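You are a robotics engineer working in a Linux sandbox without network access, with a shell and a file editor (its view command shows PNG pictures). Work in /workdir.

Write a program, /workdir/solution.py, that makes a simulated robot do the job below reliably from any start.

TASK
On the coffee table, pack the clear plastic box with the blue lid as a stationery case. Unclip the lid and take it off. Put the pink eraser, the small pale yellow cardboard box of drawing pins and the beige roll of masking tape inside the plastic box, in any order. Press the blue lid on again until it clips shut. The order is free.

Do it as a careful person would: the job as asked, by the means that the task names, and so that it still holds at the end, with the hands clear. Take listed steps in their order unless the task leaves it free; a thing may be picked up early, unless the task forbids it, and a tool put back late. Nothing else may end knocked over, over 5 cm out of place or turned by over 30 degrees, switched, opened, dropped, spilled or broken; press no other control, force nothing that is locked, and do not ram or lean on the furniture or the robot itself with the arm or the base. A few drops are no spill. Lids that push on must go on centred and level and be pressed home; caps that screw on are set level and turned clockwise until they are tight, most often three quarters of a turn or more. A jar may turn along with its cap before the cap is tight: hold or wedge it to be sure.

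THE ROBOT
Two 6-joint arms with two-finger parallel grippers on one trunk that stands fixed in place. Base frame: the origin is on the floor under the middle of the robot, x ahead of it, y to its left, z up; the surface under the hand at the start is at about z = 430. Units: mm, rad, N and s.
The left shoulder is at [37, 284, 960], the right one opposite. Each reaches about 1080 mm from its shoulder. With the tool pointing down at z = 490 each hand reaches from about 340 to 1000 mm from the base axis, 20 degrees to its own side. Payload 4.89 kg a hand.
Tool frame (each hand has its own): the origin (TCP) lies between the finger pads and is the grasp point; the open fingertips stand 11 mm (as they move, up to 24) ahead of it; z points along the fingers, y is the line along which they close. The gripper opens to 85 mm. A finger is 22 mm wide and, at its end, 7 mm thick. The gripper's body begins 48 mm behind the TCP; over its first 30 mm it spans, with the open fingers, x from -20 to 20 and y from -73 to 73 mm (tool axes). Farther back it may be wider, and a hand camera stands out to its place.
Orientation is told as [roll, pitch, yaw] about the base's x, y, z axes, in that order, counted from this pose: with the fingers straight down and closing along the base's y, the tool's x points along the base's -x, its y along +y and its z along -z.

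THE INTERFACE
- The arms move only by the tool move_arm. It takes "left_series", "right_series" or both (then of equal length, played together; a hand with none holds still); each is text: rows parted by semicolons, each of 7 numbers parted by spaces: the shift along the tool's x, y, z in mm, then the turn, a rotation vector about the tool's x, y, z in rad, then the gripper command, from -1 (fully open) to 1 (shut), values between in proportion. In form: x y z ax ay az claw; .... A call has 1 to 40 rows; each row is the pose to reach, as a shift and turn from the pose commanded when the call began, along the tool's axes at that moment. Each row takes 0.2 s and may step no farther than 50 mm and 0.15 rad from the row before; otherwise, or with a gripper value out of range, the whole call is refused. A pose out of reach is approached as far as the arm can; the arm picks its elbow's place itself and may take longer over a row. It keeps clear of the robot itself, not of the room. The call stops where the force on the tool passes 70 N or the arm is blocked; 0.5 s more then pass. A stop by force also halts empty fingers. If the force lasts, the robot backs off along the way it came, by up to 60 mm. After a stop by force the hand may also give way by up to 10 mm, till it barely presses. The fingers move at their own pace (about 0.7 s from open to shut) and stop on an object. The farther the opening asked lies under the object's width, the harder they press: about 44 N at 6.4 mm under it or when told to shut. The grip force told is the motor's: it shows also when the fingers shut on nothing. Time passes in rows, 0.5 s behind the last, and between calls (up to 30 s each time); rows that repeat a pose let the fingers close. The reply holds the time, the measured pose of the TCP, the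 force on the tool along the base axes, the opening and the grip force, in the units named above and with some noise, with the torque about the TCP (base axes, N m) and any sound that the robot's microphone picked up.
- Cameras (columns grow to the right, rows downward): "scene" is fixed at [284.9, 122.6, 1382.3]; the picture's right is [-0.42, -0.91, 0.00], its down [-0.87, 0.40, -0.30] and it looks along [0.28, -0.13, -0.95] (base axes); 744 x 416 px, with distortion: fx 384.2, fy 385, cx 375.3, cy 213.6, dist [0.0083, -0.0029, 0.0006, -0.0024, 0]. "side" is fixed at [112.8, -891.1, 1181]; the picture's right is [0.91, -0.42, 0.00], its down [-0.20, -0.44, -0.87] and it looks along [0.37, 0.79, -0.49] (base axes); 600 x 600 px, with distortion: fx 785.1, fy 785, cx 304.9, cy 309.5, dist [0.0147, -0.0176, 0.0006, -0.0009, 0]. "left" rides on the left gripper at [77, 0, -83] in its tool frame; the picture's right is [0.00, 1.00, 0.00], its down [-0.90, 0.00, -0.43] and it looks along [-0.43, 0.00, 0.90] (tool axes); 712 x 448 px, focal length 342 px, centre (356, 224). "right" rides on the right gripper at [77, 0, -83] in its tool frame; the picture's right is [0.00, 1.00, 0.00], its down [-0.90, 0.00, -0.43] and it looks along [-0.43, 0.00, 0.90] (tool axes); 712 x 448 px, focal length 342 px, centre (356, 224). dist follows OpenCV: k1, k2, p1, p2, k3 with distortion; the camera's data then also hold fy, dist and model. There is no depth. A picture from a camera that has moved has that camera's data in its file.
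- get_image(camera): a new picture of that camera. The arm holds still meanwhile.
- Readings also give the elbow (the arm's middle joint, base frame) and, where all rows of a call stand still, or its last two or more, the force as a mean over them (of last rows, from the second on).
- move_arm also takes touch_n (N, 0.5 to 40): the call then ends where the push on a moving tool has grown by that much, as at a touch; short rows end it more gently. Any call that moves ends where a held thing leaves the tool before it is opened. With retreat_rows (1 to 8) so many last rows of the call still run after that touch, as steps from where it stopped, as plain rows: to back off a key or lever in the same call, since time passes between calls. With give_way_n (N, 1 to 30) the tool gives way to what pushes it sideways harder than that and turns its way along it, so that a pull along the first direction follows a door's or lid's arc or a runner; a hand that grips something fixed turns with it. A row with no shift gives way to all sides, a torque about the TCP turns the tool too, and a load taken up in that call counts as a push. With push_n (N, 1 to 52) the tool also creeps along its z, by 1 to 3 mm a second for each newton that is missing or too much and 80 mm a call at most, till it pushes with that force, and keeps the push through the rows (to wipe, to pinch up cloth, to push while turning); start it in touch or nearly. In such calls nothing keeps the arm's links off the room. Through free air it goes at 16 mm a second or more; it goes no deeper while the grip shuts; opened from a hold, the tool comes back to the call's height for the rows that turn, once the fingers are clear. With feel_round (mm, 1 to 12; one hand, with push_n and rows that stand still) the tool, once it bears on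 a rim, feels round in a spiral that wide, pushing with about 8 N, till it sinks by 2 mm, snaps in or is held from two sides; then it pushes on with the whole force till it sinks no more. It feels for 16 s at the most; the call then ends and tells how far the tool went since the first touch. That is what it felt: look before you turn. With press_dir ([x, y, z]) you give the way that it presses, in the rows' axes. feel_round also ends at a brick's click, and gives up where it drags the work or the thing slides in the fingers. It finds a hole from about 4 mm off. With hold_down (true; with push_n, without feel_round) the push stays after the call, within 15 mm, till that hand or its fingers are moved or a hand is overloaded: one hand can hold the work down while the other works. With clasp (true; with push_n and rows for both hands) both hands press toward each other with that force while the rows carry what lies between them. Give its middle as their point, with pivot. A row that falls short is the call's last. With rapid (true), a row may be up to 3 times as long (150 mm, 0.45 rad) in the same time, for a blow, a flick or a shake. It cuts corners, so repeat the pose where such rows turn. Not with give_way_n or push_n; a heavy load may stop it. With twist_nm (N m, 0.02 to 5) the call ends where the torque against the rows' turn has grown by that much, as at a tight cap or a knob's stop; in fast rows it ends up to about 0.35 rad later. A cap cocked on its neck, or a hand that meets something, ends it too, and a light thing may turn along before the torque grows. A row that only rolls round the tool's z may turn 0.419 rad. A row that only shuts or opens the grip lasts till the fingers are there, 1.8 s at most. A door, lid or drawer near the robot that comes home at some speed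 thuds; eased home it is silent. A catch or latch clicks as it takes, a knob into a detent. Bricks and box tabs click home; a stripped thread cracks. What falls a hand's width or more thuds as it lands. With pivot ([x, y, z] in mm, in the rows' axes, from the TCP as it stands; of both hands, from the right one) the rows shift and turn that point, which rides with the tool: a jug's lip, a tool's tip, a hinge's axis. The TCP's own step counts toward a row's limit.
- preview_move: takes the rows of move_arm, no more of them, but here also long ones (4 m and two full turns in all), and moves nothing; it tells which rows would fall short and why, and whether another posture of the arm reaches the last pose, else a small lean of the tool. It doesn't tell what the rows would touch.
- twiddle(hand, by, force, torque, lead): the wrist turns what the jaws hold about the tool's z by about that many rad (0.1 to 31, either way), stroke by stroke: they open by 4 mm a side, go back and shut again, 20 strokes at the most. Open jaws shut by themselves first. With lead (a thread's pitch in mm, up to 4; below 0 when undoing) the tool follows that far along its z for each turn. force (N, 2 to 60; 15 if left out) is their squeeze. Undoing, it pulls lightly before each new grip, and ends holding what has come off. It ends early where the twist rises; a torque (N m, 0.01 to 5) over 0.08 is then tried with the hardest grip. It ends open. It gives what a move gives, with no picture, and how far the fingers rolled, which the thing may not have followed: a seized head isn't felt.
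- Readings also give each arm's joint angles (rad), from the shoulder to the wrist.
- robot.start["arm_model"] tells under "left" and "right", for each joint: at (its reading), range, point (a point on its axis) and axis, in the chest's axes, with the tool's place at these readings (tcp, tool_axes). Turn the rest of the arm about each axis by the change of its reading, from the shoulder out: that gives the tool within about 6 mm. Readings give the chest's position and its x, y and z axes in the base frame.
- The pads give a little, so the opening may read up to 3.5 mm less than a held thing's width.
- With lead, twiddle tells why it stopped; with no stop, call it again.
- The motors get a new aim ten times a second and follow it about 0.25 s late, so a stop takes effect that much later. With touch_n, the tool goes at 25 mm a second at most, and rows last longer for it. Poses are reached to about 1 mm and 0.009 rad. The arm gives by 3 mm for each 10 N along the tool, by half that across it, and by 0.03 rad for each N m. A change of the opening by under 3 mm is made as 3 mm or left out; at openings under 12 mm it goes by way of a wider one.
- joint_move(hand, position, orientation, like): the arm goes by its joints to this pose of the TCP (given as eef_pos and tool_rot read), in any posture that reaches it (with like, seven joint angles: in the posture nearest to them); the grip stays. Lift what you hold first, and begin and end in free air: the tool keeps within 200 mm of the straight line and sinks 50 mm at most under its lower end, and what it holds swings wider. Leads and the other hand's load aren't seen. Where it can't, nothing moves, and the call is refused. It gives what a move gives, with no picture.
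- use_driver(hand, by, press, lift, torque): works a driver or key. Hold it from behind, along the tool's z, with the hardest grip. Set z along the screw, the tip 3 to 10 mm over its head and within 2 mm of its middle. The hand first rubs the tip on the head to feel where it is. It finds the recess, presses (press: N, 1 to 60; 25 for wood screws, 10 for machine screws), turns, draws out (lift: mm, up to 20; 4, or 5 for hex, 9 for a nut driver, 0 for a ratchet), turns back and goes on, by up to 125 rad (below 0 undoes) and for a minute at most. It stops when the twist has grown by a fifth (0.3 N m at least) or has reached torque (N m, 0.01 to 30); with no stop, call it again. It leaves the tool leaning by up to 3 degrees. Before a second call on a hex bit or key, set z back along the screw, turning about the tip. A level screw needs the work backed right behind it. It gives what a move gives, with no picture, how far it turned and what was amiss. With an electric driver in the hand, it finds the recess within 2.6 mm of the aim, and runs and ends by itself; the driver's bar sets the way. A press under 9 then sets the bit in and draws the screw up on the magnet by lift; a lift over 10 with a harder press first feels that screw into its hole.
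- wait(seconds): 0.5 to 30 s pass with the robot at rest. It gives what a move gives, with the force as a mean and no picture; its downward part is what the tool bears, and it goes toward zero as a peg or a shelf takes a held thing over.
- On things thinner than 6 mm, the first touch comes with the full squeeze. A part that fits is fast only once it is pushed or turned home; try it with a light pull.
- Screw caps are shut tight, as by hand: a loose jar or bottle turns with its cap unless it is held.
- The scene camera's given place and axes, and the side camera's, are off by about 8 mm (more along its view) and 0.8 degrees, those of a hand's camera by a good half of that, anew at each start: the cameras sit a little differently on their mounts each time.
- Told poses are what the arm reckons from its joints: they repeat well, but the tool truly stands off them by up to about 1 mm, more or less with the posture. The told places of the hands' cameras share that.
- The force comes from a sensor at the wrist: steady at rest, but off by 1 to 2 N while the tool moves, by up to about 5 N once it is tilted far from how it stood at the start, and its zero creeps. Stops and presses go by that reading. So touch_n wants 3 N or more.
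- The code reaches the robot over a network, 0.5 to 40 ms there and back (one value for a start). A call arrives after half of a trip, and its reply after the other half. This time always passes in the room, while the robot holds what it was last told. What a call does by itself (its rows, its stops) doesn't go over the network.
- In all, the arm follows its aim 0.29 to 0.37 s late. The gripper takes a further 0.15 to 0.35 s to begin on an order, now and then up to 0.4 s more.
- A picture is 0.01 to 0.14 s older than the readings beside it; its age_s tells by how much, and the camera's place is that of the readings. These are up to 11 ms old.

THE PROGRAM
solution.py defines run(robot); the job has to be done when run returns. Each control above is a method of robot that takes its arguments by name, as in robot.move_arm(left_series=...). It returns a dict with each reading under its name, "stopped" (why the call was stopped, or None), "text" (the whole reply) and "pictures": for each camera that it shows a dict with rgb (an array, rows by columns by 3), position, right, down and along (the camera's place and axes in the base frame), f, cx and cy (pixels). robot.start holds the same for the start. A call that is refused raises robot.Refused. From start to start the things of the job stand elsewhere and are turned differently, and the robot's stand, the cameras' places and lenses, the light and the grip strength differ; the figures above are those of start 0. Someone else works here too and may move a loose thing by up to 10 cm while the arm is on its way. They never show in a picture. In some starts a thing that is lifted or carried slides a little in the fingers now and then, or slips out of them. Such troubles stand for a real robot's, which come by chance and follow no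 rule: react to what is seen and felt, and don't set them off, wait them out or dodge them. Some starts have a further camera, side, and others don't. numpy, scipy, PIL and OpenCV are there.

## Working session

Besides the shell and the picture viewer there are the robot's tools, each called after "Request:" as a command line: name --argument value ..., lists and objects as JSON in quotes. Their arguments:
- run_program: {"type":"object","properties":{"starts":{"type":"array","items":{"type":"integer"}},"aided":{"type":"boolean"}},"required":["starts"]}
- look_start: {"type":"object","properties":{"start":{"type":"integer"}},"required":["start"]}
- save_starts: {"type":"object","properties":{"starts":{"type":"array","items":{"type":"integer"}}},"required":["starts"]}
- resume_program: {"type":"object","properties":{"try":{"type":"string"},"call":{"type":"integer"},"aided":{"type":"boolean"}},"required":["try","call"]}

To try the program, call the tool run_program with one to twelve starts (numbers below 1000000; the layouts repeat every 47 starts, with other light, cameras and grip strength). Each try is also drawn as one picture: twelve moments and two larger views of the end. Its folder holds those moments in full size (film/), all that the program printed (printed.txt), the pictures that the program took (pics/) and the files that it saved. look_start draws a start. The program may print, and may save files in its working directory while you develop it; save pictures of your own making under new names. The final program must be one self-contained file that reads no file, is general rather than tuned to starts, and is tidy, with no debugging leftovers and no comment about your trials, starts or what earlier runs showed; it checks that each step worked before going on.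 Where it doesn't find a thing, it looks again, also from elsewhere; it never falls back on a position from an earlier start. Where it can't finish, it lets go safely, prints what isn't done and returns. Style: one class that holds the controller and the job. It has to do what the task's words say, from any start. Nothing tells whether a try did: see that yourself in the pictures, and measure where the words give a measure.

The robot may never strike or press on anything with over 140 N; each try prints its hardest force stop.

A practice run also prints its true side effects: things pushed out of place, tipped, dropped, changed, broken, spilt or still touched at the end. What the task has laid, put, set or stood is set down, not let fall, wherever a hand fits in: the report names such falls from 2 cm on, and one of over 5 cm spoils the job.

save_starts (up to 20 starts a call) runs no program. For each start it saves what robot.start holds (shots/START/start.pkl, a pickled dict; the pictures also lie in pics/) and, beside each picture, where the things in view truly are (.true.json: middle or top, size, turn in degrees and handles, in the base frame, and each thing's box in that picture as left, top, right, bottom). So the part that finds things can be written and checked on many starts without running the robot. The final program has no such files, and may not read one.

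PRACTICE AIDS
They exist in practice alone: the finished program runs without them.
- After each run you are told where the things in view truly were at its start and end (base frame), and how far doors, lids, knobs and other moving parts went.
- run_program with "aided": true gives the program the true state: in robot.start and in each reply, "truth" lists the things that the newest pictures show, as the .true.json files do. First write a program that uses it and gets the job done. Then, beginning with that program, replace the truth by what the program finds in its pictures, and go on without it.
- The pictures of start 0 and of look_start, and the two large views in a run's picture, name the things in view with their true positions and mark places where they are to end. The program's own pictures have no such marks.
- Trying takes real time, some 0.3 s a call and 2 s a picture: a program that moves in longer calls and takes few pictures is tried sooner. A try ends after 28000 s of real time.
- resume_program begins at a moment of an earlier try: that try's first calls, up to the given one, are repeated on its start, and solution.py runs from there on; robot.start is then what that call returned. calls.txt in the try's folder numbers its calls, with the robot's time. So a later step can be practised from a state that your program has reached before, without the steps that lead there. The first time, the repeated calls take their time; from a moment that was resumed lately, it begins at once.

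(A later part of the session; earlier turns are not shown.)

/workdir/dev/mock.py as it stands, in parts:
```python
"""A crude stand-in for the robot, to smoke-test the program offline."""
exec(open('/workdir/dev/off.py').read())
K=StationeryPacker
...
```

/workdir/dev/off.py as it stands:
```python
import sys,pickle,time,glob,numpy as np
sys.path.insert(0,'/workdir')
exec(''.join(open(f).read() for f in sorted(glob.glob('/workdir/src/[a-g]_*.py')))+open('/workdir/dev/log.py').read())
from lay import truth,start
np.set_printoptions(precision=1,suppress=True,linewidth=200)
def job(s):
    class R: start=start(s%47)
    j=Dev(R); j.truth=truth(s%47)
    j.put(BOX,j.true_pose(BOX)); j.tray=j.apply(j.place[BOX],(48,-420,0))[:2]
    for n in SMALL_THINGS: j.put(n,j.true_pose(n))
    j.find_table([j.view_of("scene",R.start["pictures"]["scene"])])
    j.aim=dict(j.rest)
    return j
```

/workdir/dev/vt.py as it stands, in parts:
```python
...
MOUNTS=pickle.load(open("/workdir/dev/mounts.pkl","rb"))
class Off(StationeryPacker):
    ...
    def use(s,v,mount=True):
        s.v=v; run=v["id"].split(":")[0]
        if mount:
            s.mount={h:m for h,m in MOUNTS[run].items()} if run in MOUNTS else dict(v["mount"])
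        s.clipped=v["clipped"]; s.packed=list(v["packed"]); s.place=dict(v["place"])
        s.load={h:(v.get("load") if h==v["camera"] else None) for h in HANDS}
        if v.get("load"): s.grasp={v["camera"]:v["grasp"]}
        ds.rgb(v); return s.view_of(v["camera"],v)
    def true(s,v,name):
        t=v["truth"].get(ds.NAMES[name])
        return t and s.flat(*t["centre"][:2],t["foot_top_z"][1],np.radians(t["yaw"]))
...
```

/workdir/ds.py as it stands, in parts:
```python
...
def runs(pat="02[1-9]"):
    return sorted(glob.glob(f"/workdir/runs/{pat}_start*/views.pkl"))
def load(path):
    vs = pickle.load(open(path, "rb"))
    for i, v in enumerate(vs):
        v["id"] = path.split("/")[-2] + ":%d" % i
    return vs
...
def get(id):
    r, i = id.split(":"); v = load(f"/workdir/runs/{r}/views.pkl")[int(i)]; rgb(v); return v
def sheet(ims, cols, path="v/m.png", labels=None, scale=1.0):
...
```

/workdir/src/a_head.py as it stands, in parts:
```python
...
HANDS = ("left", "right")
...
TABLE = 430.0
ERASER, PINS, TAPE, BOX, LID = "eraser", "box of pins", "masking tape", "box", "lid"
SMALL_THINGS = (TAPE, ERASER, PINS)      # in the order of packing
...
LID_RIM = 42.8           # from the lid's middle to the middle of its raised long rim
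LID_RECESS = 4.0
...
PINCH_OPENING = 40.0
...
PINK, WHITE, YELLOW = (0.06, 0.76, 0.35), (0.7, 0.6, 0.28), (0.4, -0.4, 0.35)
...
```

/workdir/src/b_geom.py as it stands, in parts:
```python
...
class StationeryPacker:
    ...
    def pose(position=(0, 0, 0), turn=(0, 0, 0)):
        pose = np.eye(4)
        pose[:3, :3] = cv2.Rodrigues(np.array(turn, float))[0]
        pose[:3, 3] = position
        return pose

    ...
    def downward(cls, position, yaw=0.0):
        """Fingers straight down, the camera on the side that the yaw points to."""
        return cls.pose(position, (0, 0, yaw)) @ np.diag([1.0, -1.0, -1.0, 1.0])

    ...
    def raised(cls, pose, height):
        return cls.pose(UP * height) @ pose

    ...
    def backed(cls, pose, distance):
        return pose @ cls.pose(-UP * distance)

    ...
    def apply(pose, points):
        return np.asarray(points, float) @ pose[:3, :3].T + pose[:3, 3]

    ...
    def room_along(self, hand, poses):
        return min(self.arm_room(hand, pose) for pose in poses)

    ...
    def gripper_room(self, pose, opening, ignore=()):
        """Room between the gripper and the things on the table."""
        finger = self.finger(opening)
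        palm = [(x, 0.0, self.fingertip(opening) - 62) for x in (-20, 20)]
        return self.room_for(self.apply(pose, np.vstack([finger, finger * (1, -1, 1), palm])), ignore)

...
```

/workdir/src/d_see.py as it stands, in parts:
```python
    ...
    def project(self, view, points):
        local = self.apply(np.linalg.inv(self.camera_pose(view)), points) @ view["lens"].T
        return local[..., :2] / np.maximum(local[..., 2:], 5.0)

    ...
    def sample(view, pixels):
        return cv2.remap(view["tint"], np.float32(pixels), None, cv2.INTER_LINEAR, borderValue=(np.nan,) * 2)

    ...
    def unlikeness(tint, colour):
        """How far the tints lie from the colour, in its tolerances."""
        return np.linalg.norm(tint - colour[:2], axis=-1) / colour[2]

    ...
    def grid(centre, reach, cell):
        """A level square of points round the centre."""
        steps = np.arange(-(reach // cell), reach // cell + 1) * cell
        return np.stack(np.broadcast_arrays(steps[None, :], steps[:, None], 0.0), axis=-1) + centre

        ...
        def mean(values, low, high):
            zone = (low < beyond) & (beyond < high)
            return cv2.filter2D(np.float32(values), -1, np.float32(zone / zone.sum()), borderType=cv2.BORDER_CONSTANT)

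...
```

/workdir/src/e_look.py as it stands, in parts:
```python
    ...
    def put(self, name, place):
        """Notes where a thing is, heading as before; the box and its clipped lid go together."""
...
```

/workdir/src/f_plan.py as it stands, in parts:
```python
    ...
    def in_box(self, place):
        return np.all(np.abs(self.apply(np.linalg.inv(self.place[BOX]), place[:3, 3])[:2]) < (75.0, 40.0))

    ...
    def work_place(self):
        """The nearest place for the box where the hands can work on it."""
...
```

```bash
cd /workdir; cat > lg.sh <<'E'
#!/bin/bash
# compact log: ./lg.sh run_dir [from_time] [to_time]
awk -v a=${2:-0} -v b=${3:-99999} '{t=substr($1,2)+0; if(t>=a&&t<=b) print}' /workdir/runs/$1/log.txt | grep -v "let go {'left': None, 'right': None} $" | sed -E "s/box of pins/pins/g; s/masking tape/tape/g; s/ look0//; s/ +/ /g; s/\[ /[/g; s/'name': 'lid', //; s/'size': [^]]*\], //; s/; the commanded pose.*//; s/(confirm|inspect|search):[a-z]+/\1/" | cut -c1-170
E
chmod +x lg.sh; ./lg.sh 025_start0 | grep -v "search.*MISSED"
```

```text
t0 STEP survey
t3 spot lid v0 survey [0.72] [644.6 -70.7 498. ] err [5. 5.8 0. ] y-0
t3 spot tape v0 survey [0.99] [473.5 152.9 448. ] err [-2. -5.1 0. ] y0
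t3 spot eraser v0 survey [0.96] [793.3 -128.9 441. ] err [-10.3 1.4 0. ] y2
t3 spot pins v0 survey [0.98, 0.6] [562.4 9.4 450. ] err [5. 4.6 0. ] y0
t14 spot lid v3 inspect [0.77, 0.77] [647.8 -54.8 498. ] err [-8.4 -3.1 0. ] y-0
t68 calibrated ['r', 'r', 'r', 'r', 'r', 'l', 'l', 'l', 'l', 'l'] [2.2 2.3 -4.7 -1.4 -6.4 1.1] [-3.2 -3.1 -4.7 2.6 -8.8 -5.6] err [-0.5 0.1 0. ] y0
t68 spot tape v13 survey [0.91, 0.65, 0.65] [476.6 155.3 448. ] err [0.2 -1.8 0. ] y0
t68 spot eraser v13 survey [0.96, 0.96, 0.94] [789.8 -119.6 441. ] err [-0.4 0.4 0. ] y0
t68 spot pins v13 survey [0.99, 0.99, 0.99] [564.3 15.7 450. ] err [-0. 0.4 0. ] y-0
t68 STEP take_lid_off
t73 spot lid v14 inspect [0.97, 0.97] [644.3 -62.1 498. ] err [-0.8 -0.4 0. ] y0
t84 spot lid v15 confirm [0.79, 0.74] [644.5 -63.1 498. ] err [-0.3 0.5 0. ] y-0
t90 grip right box gap 77.1 43.8
t98 spot lid v16 confirm [0.87, 0.79] [643.7 -62.9 498. ] err [0.2 -0.3 0. ] y-0
t101 spot lid v17 confirm [0.89, 0.68] [644. -63. 498.] err [-0.1 -0. 0. ] y-0
t105 touch in pinch_lid left left 3.1 [596.3 -50.4 516.1]
t108 grip left lid gap 12.2 44.2
t111 heard: pop
t121 set down lid [210. -60.]
t127 lid in hand v18 changed by 0.0 0.000 [834.8 42.6 497.3] [835.0, 43.0, 489.0] [480.0, 498.0] 0
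t139 spot lid v19 inspect [0.97, 0.96] [834.5 43.2 457. ] err [0.2 -0.5 0. ] y0
t139 STEP pack tape
t146 spot tape v20 confirm [0.94, 0.93] [476.1 157.6 448. ] err [-1. 0.2 0. ] y0
t148 spot tape v21 confirm [0.97, 0.97] [475.9 157.8 448. ] err [-1.3 0.4 0. ] y0
t154 grip left tape gap 52.1 20.9
t160 spot box v22 hover [0.88, 0.59] [642.9 -61.8 491. ] err [-0.1 -1.6 0. ] y0
t166 touch in put_in left left 1.4 [633. -72.1 458.7]
t172 spot box v23 put_in [0.98, 0.98] [642.6 -62.5 491. ] err [0.6 -1.3 0. ] y0
t172 spot tape v23 put_in [0.92, 0.91] [632.6 -72.1 452. ] err [-0.9 0.3 0. ] y0
t185 STEP pack eraser
t196 spot eraser v24 confirm [0.91, 0.91] [790.4 -119.5 441. ] err [-0.6 -0.2 0. ] y1
t198 spot eraser v25 confirm [0.89, 0.89] [790.4 -119.1 441. ] err [-0.3 -0.3 0. ] y0
t203 grip right eraser gap 19.4 9.5
t208 spot box v26 hover [0.94] [640.9 -64.7 491. ] err [-0.8 -1. 0. ] y-0
t214 touch in put_in right left 3.6 [668.2 -37.3 465.5]
t220 spot box v27 put_in [0.94, 0.94] [640.7 -65.4 491. ] err [-0.2 -0.6 0. ] y-0
t220 spot eraser v27 put_in [0.75] [676.1 -30.6 445. ] err [-1.2 -0.4 0. ] y3
t220 STEP pack pins
t226 spot pins v28 confirm [0.97, 0.97] [564. 15.2 450. ] err [0.5 0.7 0. ] y-0
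t228 spot pins v29 confirm [0.98, 0.98] [563.6 15.2 450. ] err [0.8 0.5 0. ] y-0
t233 grip right pins gap 39.5 11.1
t238 spot box v30 hover [0.96, 0.74] [641.3 -64.5 491. ] err [-1.3 -0.9 0. ] y-0
t244 touch in put_in right left 1.6 [649. -51.5 466.5]
t250 spot box v31 put_in [0.75, 0.75] [639.2 -64.6 491. ] err [-0.5 -1.6 0. ] y0
t250 spot pins v31 put_in [] MISSED
t301 spot pins v43 search [0.8] [651.7 -54.9 454. ] err [-0.4 -0.5 0. ] y0
t412 STEP shut_box
t416 spot lid v59 inspect [0.95, 0.95] [835.3 43. 457. ] err [-0.2 0.3 0. ] y0
t419 spot lid v60 confirm [0.96, 0.96] [835.2 43.1 457. ] err [-0.3 0.1 0. ] y0
t422 spot lid v61 confirm [0.94, 0.9] [834.7 43. 457. ] err [0.2 -0.1 0. ] y0
t426 touch in pinch_lid left left 3.2 [804.7 72.4 475.1]
t429 grip left lid gap 12.2 43.8
t434 lid in hand v62 changed by 0.0 0.000 [711.6 -134.7 532.3] [712.0, -134.0, 523.0] [514.0, 532.0] 0
t434 spot box v62 hover [0.97, 0.71] [639. -66.7 491. ] err [1.2 -0.2 0. ] y0
t437 stopped in row 6 (left hand): the held thing left the tool
t437 let go {'left': 'lid', 'right': None} the lid slipped out of the fingers
t458 examined True v66 [695.9 -115.5 476.6] tilt 44.8 {'centre': [692.0, -112.0, 470.0], 'yaw': -132.0, 'tilt': 45, 'foot_top_z': [430.0, 511.0]}
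t458 let go {'left': None, 'right': None} no hand can take the lid
t462 spot lid v67 inspect [0.89] [695.7 -115.4 476.6] err [-0. 5. -34.4] y-0 TILT 45
t462 let go {'left': None, 'right': None} no hand can take the lid
t465 spot lid v68 inspect [0.88] [695.7 -115.3 476.6] err [-0. 5. -34.4] y-0 TILT 45
t465 let go {'left': None, 'right': None} no hand can take the lid
t467 spot lid v69 inspect [0.87] [695.7 -115.3 476.6] err [-0. 5. -34.4] y-0 TILT 45
t467 let go {'left': None, 'right': None} no hand can take the lid
t470 spot lid v70 inspect [0.89] [695.7 -115.4 476.6] err [-0. 5. -34.4] y-0 TILT 45
t470 let go {'left': None, 'right': None} no hand can take the lid
t472 spot lid v71 inspect [0.89] [695.7 -115.4 476.6] err [-0. 5. -34.4] y-0 TILT 45
t472 let go {'left': None, 'right': None} no hand can take the lid
t474 spot lid v72 inspect [0.86] [695.8 -115.3 476.6] err [-0. 5. -34.4] y-0 TILT 45
t482 end
```

```bash
cd /workdir && for s in 7 9 46; do echo == $s; ./lg.sh 025_start$s | grep -E "examined|in hand|let go|calib|set down|heard|stopped|reach|shift|put_in|MISSED" | grep -v "search.*MISSED"; done
```

```text
== 7
t69 calibrated ['r', 'r', 'r', 'r', 'r', 'l', 'l', 'l', 'l', 'l'] [-0.2 -0.8 -2.4 0.9 3.2 0.2] [0.7 0.2 -2.4 -1.9 7.8 3.4] err [-0.9 1. 0. ] y0
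t112 heard: pop
t122 set down lid [30. 135.]
t126 lid in hand v18 changed by 0.0 0.000 [634.1 46.2 501.9] [633.0, 45.0, 493.0] [484.0, 501.0] 0
t164 touch in put_in left left 1.3 [696.8 -80.1 458.7]
t169 spot box v23 put_in [0.97, 0.97] [706.2 -71. 491. ] err [-0.8 -0.6 0. ] y-0
t169 spot tape v23 put_in [0.9, 0.9] [695.6 -79.8 452. ] err [1.5 -0.4 0. ] y0
t218 spot box v27 put_in [0.96, 0.96] [703.1 -75.3 491. ] err [0.1 0.2 0. ] y-0
t218 spot eraser v27 put_in [0.96] [737.7 -41. 445. ] err [0.3 0.2 0. ] y-0
t248 touch in put_in left left 4.7 [712.8 -63.7 468. ]
t254 spot box v31 put_in [0.97, 0.97] [702.6 -75.8 491. ] err [-1.2 -0.4 0. ] y0
t254 spot pins v31 put_in [] MISSED
t442 lid in hand v66 changed by 0.0 0.000 [631.4 -5.4 531.9] [630.0, -6.0, 522.0] [513.0, 532.0] 0
t454 left hand out of reach, approached as far as the arm can: row 3 (row 3: joint 3 at its end (1 is at the shoulder); short by 4.0 mm and 0.017 rad)
t478 examined True v69 [697.1 -75.3 499.5] tilt 1.3 {'centre': [696.0, -76.0, 491.0], 'yaw': -135.0, 'tilt': 0, 'foot_top_z': [482.0, 499.0]}
t499 heard: snap
== 9
t59 calibrated ['l', 'l', 'l', 'l', 'l', 'r', 'r', 'r', 'r'] [-3.7 -3.9 4.6 -5.1 0.6 -3.4] [0.9 -1.4 6. -10.3 -2.7 -0.8] err [1.1 0.4 0. ] y0
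t64 shift box by [-75. -90.]
t122 heard: pop
t132 set down lid [-45. 255.]
t139 lid in hand v19 changed by 8.3 0.163 [620. 94.5 489.1] [620.0, 92.0, 481.0] [460.0, 503.0] 8
t175 touch in put_in left left 1.9 [818.8 -64.6 461. ]
t181 spot box v24 put_in [0.95, 0.95] [829.2 -57.6 491. ] err [0.3 0.6 0. ] y0
t181 spot tape v24 put_in [0.92, 0.92] [820. -67.8 452. ] err [-0.6 -0.6 0. ] y0
t221 stopped in row 15 (right hand): the held thing left the tool
t221 let go {'left': None, 'right': 'eraser'} the eraser slipped out of the fingers
t247 set down pins [60. 120.]
t287 touch in put_in right left 1.2 [833.9 -46.1 466.2]
t292 spot box v35 put_in [0.95, 0.95] [824.1 -60.6 491. ] err [0.3 -0.9 0. ] y0
t292 spot pins v35 put_in [] MISSED
t338 stopped in row 16 (right hand): the held thing left the tool
t338 let go {'left': None, 'right': 'lid'} the lid slipped out of the fingers
t370 examined True v48 [685. 55.8 458. ] tilt 0.8 {'centre': [686.0, 56.0, 448.0], 'yaw': -89.0, 'tilt': 0, 'foot_top_z': [440.0, 457.0]}
t396 lid in hand v51 changed by 0.0 0.000 [754.3 11.5 532. ] [755.0, 11.0, 523.0] [514.0, 531.0] 0
t442 examined True v54 [818.6 -59.3 499.4] tilt 1.3 {'centre': [819.0, -59.0, 491.0], 'yaw': -136.0, 'tilt': 0, 'foot_top_z': [482.0, 499.0]}
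t465 heard: snap
t471 shift box by [73.9 90.4]
== 46
t3 spot tape v0 survey [] MISSED
t66 calibrated ['l', 'l', 'l', 'l', 'l', 'r', 'r', 'r', 'r', 'r'] [5. -1.8 -0.8 0.5 -8.7 7.9] [3.1 2.9 4.1 2.1 5.7 -5.7] err [-1. 0.2 0. ] y0
t82 shift box by [0. 0.]
t148 heard: pop
t159 set down lid [-30. 135.]
t163 lid in hand v24 changed by 0.0 0.000 [483.3 239.8 501.6] [483.0, 239.0, 493.0] [484.0, 502.0] 0
t200 touch in put_in left left 4.7 [601.2 174.8 462.1]
t206 spot box v29 put_in [0.98, 0.98] [609.7 186.5 491. ] err [-0.2 -0.6 0. ] y-0
t206 spot tape v29 put_in [0.91, 0.9] [601.8 174.4 452. ] err [-0.1 -0.4 0. ] y0
t250 touch in put_in right left 1.2 [636. 210.2 464.4]
t256 spot box v33 put_in [0.95, 0.95] [609.1 182.5 491. ] err [-0.2 1.2 0. ] y0
t256 spot eraser v33 put_in [0.74] [637.9 221.3 445. ] err [-0.3 0.7 0. ] y0
t286 touch in put_in left left 3.8 [616.8 195.5 467.2]
t292 spot box v37 put_in [0.99, 0.99] [607.6 182.9 491. ] err [-0.5 -0.9 0. ] y-0
t292 spot pins v37 put_in [0.63, 0.63] [617.4 196. 454. ] err [0. 2.5 0. ] y-3
t312 stopped in row 6 (left hand): the held thing left the tool
t312 let go {'left': 'lid', 'right': None} the lid slipped out of the fingers
t334 examined True v44 [525.6 242. 457.3] tilt 0.1 {'centre': [525.0, 241.0, 448.0], 'yaw': -129.0, 'tilt': 0, 'foot_top_z': [440.0, 457.0]}
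t357 stopped in row 6 (right hand): the held thing left the tool
t357 let go {'left': None, 'right': 'lid'} the lid slipped out of the fingers
t386 examined True v50 [512.4 254.9 457.4] tilt 0.3 {'centre': [512.0, 254.0, 448.0], 'yaw': -130.0, 'tilt': 0, 'foot_top_z': [440.0, 457.0]}
t410 stopped in row 5 (right hand): the held thing left the tool
t410 let go {'left': None, 'right': 'lid'} the lid slipped out of the fingers
t440 examined True v56 [500.8 267.3 457.5] tilt 0.3 {'centre': [501.0, 267.0, 448.0], 'yaw': -130.0, 'tilt': 0, 'foot_top_z': [440.0, 457.0]}
t464 lid in hand v59 changed by 0.0 0.000 [525.6 240.7 531.8] [526.0, 241.0, 523.0] [514.0, 533.0] 1
t474 stopped in row 6 (left hand): the held thing left the tool
t480 let go {'left': 'lid', 'right': None} the lid slipped out of the fingers
t502 examined True v63 [616.3 174.7 503.5] tilt 11.1 {'centre': [614.0, 176.0, 495.0], 'yaw': -125.0, 'tilt': 10, 'foot_top_z': [478.0, 512.0]}
t527 lid in hand v66 changed by 0.0 0.000 [689.2 124.9 531.8] [689.0, 124.0, 523.0] [514.0, 532.0] 1
t563 examined True v69 [610.1 175.1 499.2] tilt 0.1 {'centre': [610.0, 175.0, 491.0], 'yaw': -126.0, 'tilt': 0, 'foot_top_z': [482.0, 499.0]}
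t586 heard: snap
```

```bash
cd /workdir && ./lg.sh 025_start46 300 480 | grep -E "grip|touch|stopped"; ./lg.sh 025_start9 210 260 | cut -c1-120; python - <<'E'
import ds
ids=["025_start0:64","025_start0:65","025_start0:66","025_start46:61","025_start46:62","025_start9:19","025_start9:35","025_start7:31","025_start0:31"]
ds.sheet([ds.get(i)["rgb"] for i in ids],3,labels=ids,scale=0.75)
E
```

```text
t307 touch in pinch_lid left left 3.4 [518. 215.1 475.4]
t310 grip left lid gap 12.2 35.2
t312 stopped in row 6 (left hand): the held thing left the tool
t352 touch in pinch_lid right left 2.9 [492.5 268.4 475. ]
t355 grip right lid gap 12.2 34.3
t357 stopped in row 6 (right hand): the held thing left the tool
t405 touch in pinch_lid right left 2.9 [479.6 281.9 475.2]
t408 grip right lid gap 12.2 35.0
t410 stopped in row 5 (right hand): the held thing left the tool
t458 touch in pinch_lid left left 3.3 [534.1 238. 475.3]
t461 grip left lid gap 12.2 34.6
t474 stopped in row 6 (left hand): the held thing left the tool
t212 spot eraser v27 confirm [0.88, 0.88] [771.8 -187. 441. ] err [-0.1 -0.2 0. ] y-0
t217 grip right eraser gap 19.5 8.5
t221 stopped in row 15 (right hand): the held thing left the tool
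t221 let go {'left': None, 'right': 'eraser'} the eraser slipped out of the fingers
t228 spot eraser v28 search [0.96] [857.1 -29.3 454. ] look1 err [0.3 -0.1 0. ] y0 TILT 90
t230 spot eraser v29 search [0.93] [857. -29.4 454. ] look1 err [0.3 -0.3 0. ] y0 TILT 90
t230 STEP pack pins
t240 spot pins v30 confirm [0.92, 0.92] [773.4 34.6 450. ] err [0.7 -0.1 0. ] y0
t242 spot pins v31 confirm [0.92, 0.92] [773.5 35.3 450. ] err [0.2 -0.6 0. ] y1
t247 grip left pins gap 59.7 7.5
t247 set down pins [60. 120.]
t253 touch in set_down left left 1.7 [789.2 71.2 456.9]
```

View /workdir/v/m.png

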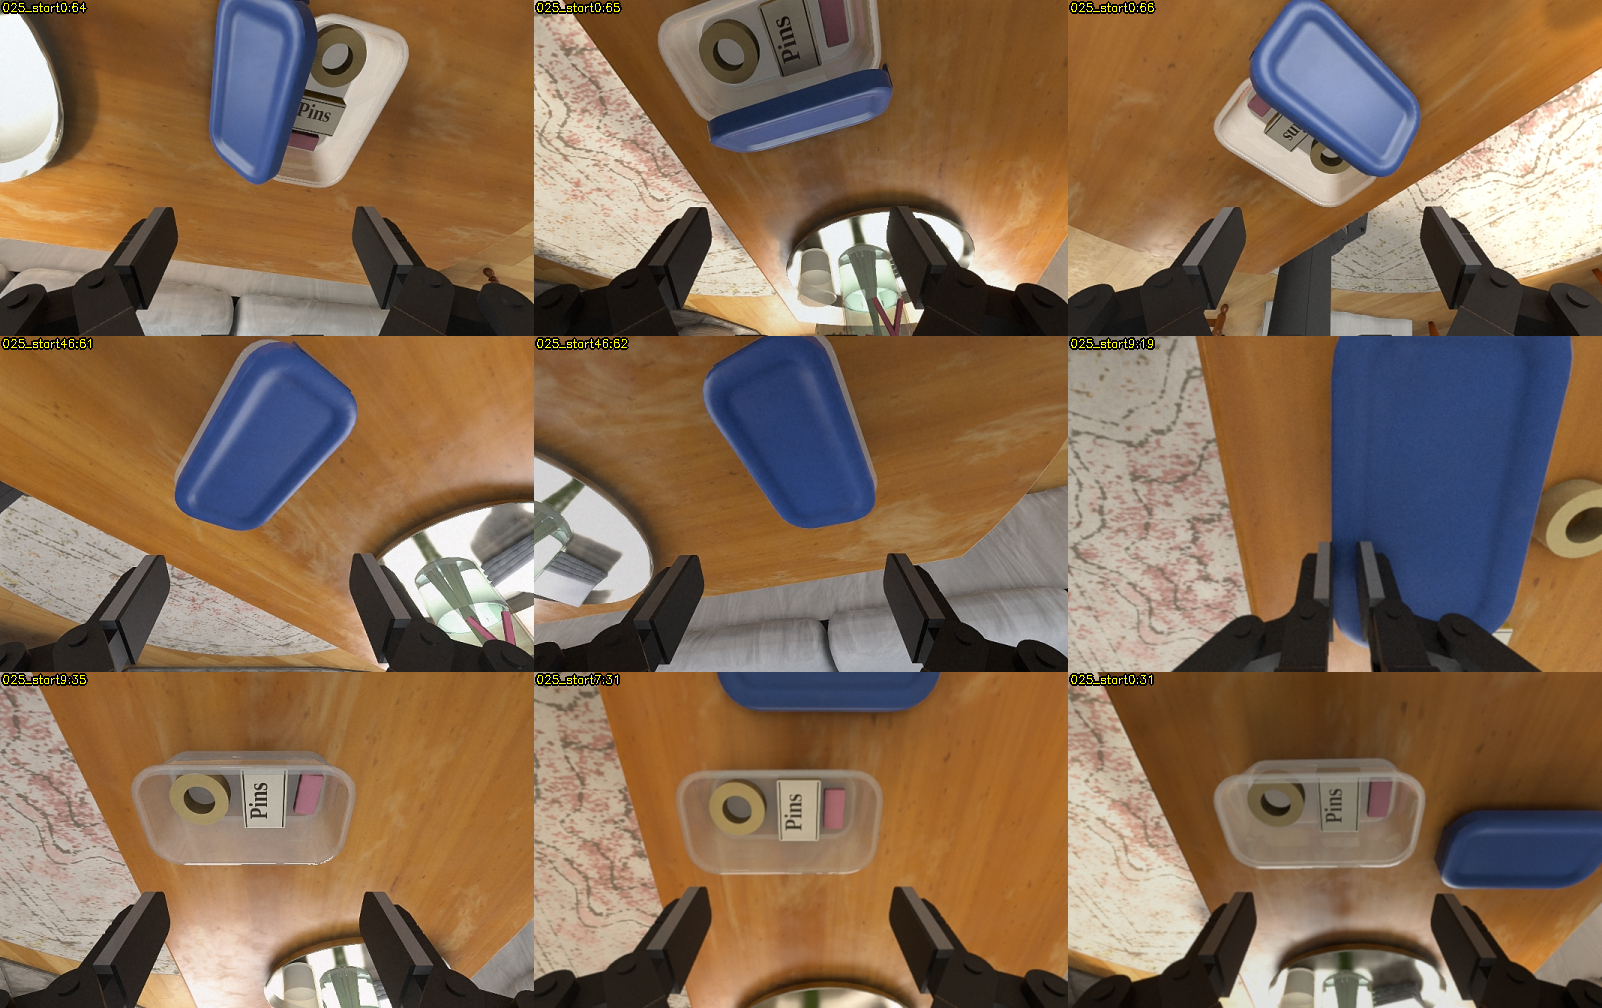

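```bash
cd /workdir && cat > dev/p2.py <<'E'
exec(open('/workdir/dev/off.py').read())
import collections
def lean_pose(j,side,tilt,u=0):
    t=np.radians(tilt); box=j.place[BOX]
    # lid rests on the rim at v=45*side and with its low skirt edge on the table
    v=45+61/np.tan(t)
    low=box@j.pose((u,side*v,-61),(-side*t,0,0))
    return low@j.pose((0,-side*49,16.5))
res=collections.Counter()
for s in range(0,47):
    j=job(s); j.put(BOX,j.work_place()); j.clipped=False; j.packed=set(SMALL_THINGS); row=[]
    for side in (1,-1):
        for tilt in (40,50,65):
            lid=j.place[LID]=lean_pose(j,side,tilt); best={}
            for hand,yaw,rim,lean,back in itertools.product(HANDS,(0,np.pi),(1,-1),(0,-20,20),(110,45)):
                tips=j.downward((0,rim*LID_RIM,-LID_RECESS),yaw)@j.pose(turn=(0,np.radians(lean),0))
                pose=lid@j.backed(tips,24)
                room=j.room_along(hand,[pose,j.backed(pose,back),j.raised(pose,70),j.raised(j.backed(pose,back),40)])
                if min(j.gripper_room(j.backed(pose,b),PINCH_OPENING,[LID]) for b in(0,30))>2 and rim==-side:
                    k=(lean!=0,back); best[k]=max(best.get(k,-999),room)
            for k in ((False,110),(False,45),(True,45)): res[side,tilt,k]+=best.get(k,-999)>10
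for side in (1,-1):
    for tilt in (40,50,65): print(side,tilt,[int(res[side,tilt,k]) for k in ((False,110),(False,45),(True,45))])
E
python dev/p2.py; cat > dev/v9.py <<'E'
exec(open('/workdir/dev/vt.py').read())
j=Off(); R=collections.defaultdict(list)
for run in ds.runs("02[235]"):
    al=ds.load(run)
    if run.split("/")[-2] not in MOUNTS and "025" not in run: continue
    for v in al:
        if v["camera"] not in HANDS or v["clipped"] or v["load"]: continue
        b,p,l=j.true(v,BOX),j.true(v,PINS),j.true(v,LID)
        if b is None or (l is not None and l[2,3]>470): continue
        view=j.use(v); j.place[BOX]=b
        if np.linalg.norm(view["told"][:2,3]-b[:2,3])>130: continue
        inside=p is not None and j.in_box(p)
        grey=cv2.GaussianBlur(np.float32(v["rgb"]).mean(2),(0,0),0.7)+8
        view["tint"]=np.dstack([view["tint"],grey/cv2.morphologyEx(grey,cv2.MORPH_CLOSE,np.ones((9,9)))])
        P=j.grid((0,0,-37),70,1.0)[35:-35]
        t=j.sample(view,j.project(view,j.apply(b,P)))
        ink=((t[...,2]<0.62)&(j.unlikeness(t[...,:2],WHITE)<1.2)).sum(); yel=(j.unlikeness(t[...,:2],YELLOW)<0.8).sum()
        R[bool(inside)].append((int(ink),int(yel),v["id"],int(view["told"][2,3]-TABLE)))
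        v.pop("rgb")
print(len(R[True]),sorted(R[True])[:10]); print(len(R[False]),sorted(R[False])[::-1][:6]); print(sorted(R[False],key=lambda e:-e[1])[:6]); print(sorted(R[True],key=lambda e:-e[1])[:4])
E
python dev/v9.py
```

```text
1 40 [47, 47, 47]
1 50 [47, 47, 47]
1 65 [45, 46, 47]
-1 40 [0, 0, 46]
-1 50 [0, 0, 38]
-1 65 [0, 0, 30]
52 [(0, 0, '022_start37:38', 250), (0, 0, '023_start1:36', 213), (0, 0, '023_start33:39', 250), (0, 0, '023_start37:36', 250), (0, 0, '025_start0:38', 300), (0, 0, '025_start7:43', 319), (0, 0, '025_start7:46', 267), (66, 923, '023_start9:45', 264), (114, 706, '022_start37:37', 247), (148, 0, '025_start0:32', 321)]
63 [(79, 0, '022_start50:27', 255), (51, 0, '022_start33:27', 257), (33, 0, '023_start33:27', 256), (25, 0, '023_start36:29', 256), (23, 0, '023_start1:27', 256), (21, 0, '025_start0:23', 241)]
[(13, 0, '022_start2:27', 255), (0, 0, '022_start2:28', 219), (0, 0, '022_start2:29', 154), (10, 0, '022_start2:31', 234), (15, 0, '022_start30:27', 256), (7, 0, '022_start30:33', 235)]
[(66, 923, '023_start9:45', 264), (114, 706, '022_start37:37', 247), (348, 173, '025_start46:50', 259), (431, 165, '025_start46:44', 258)]
```

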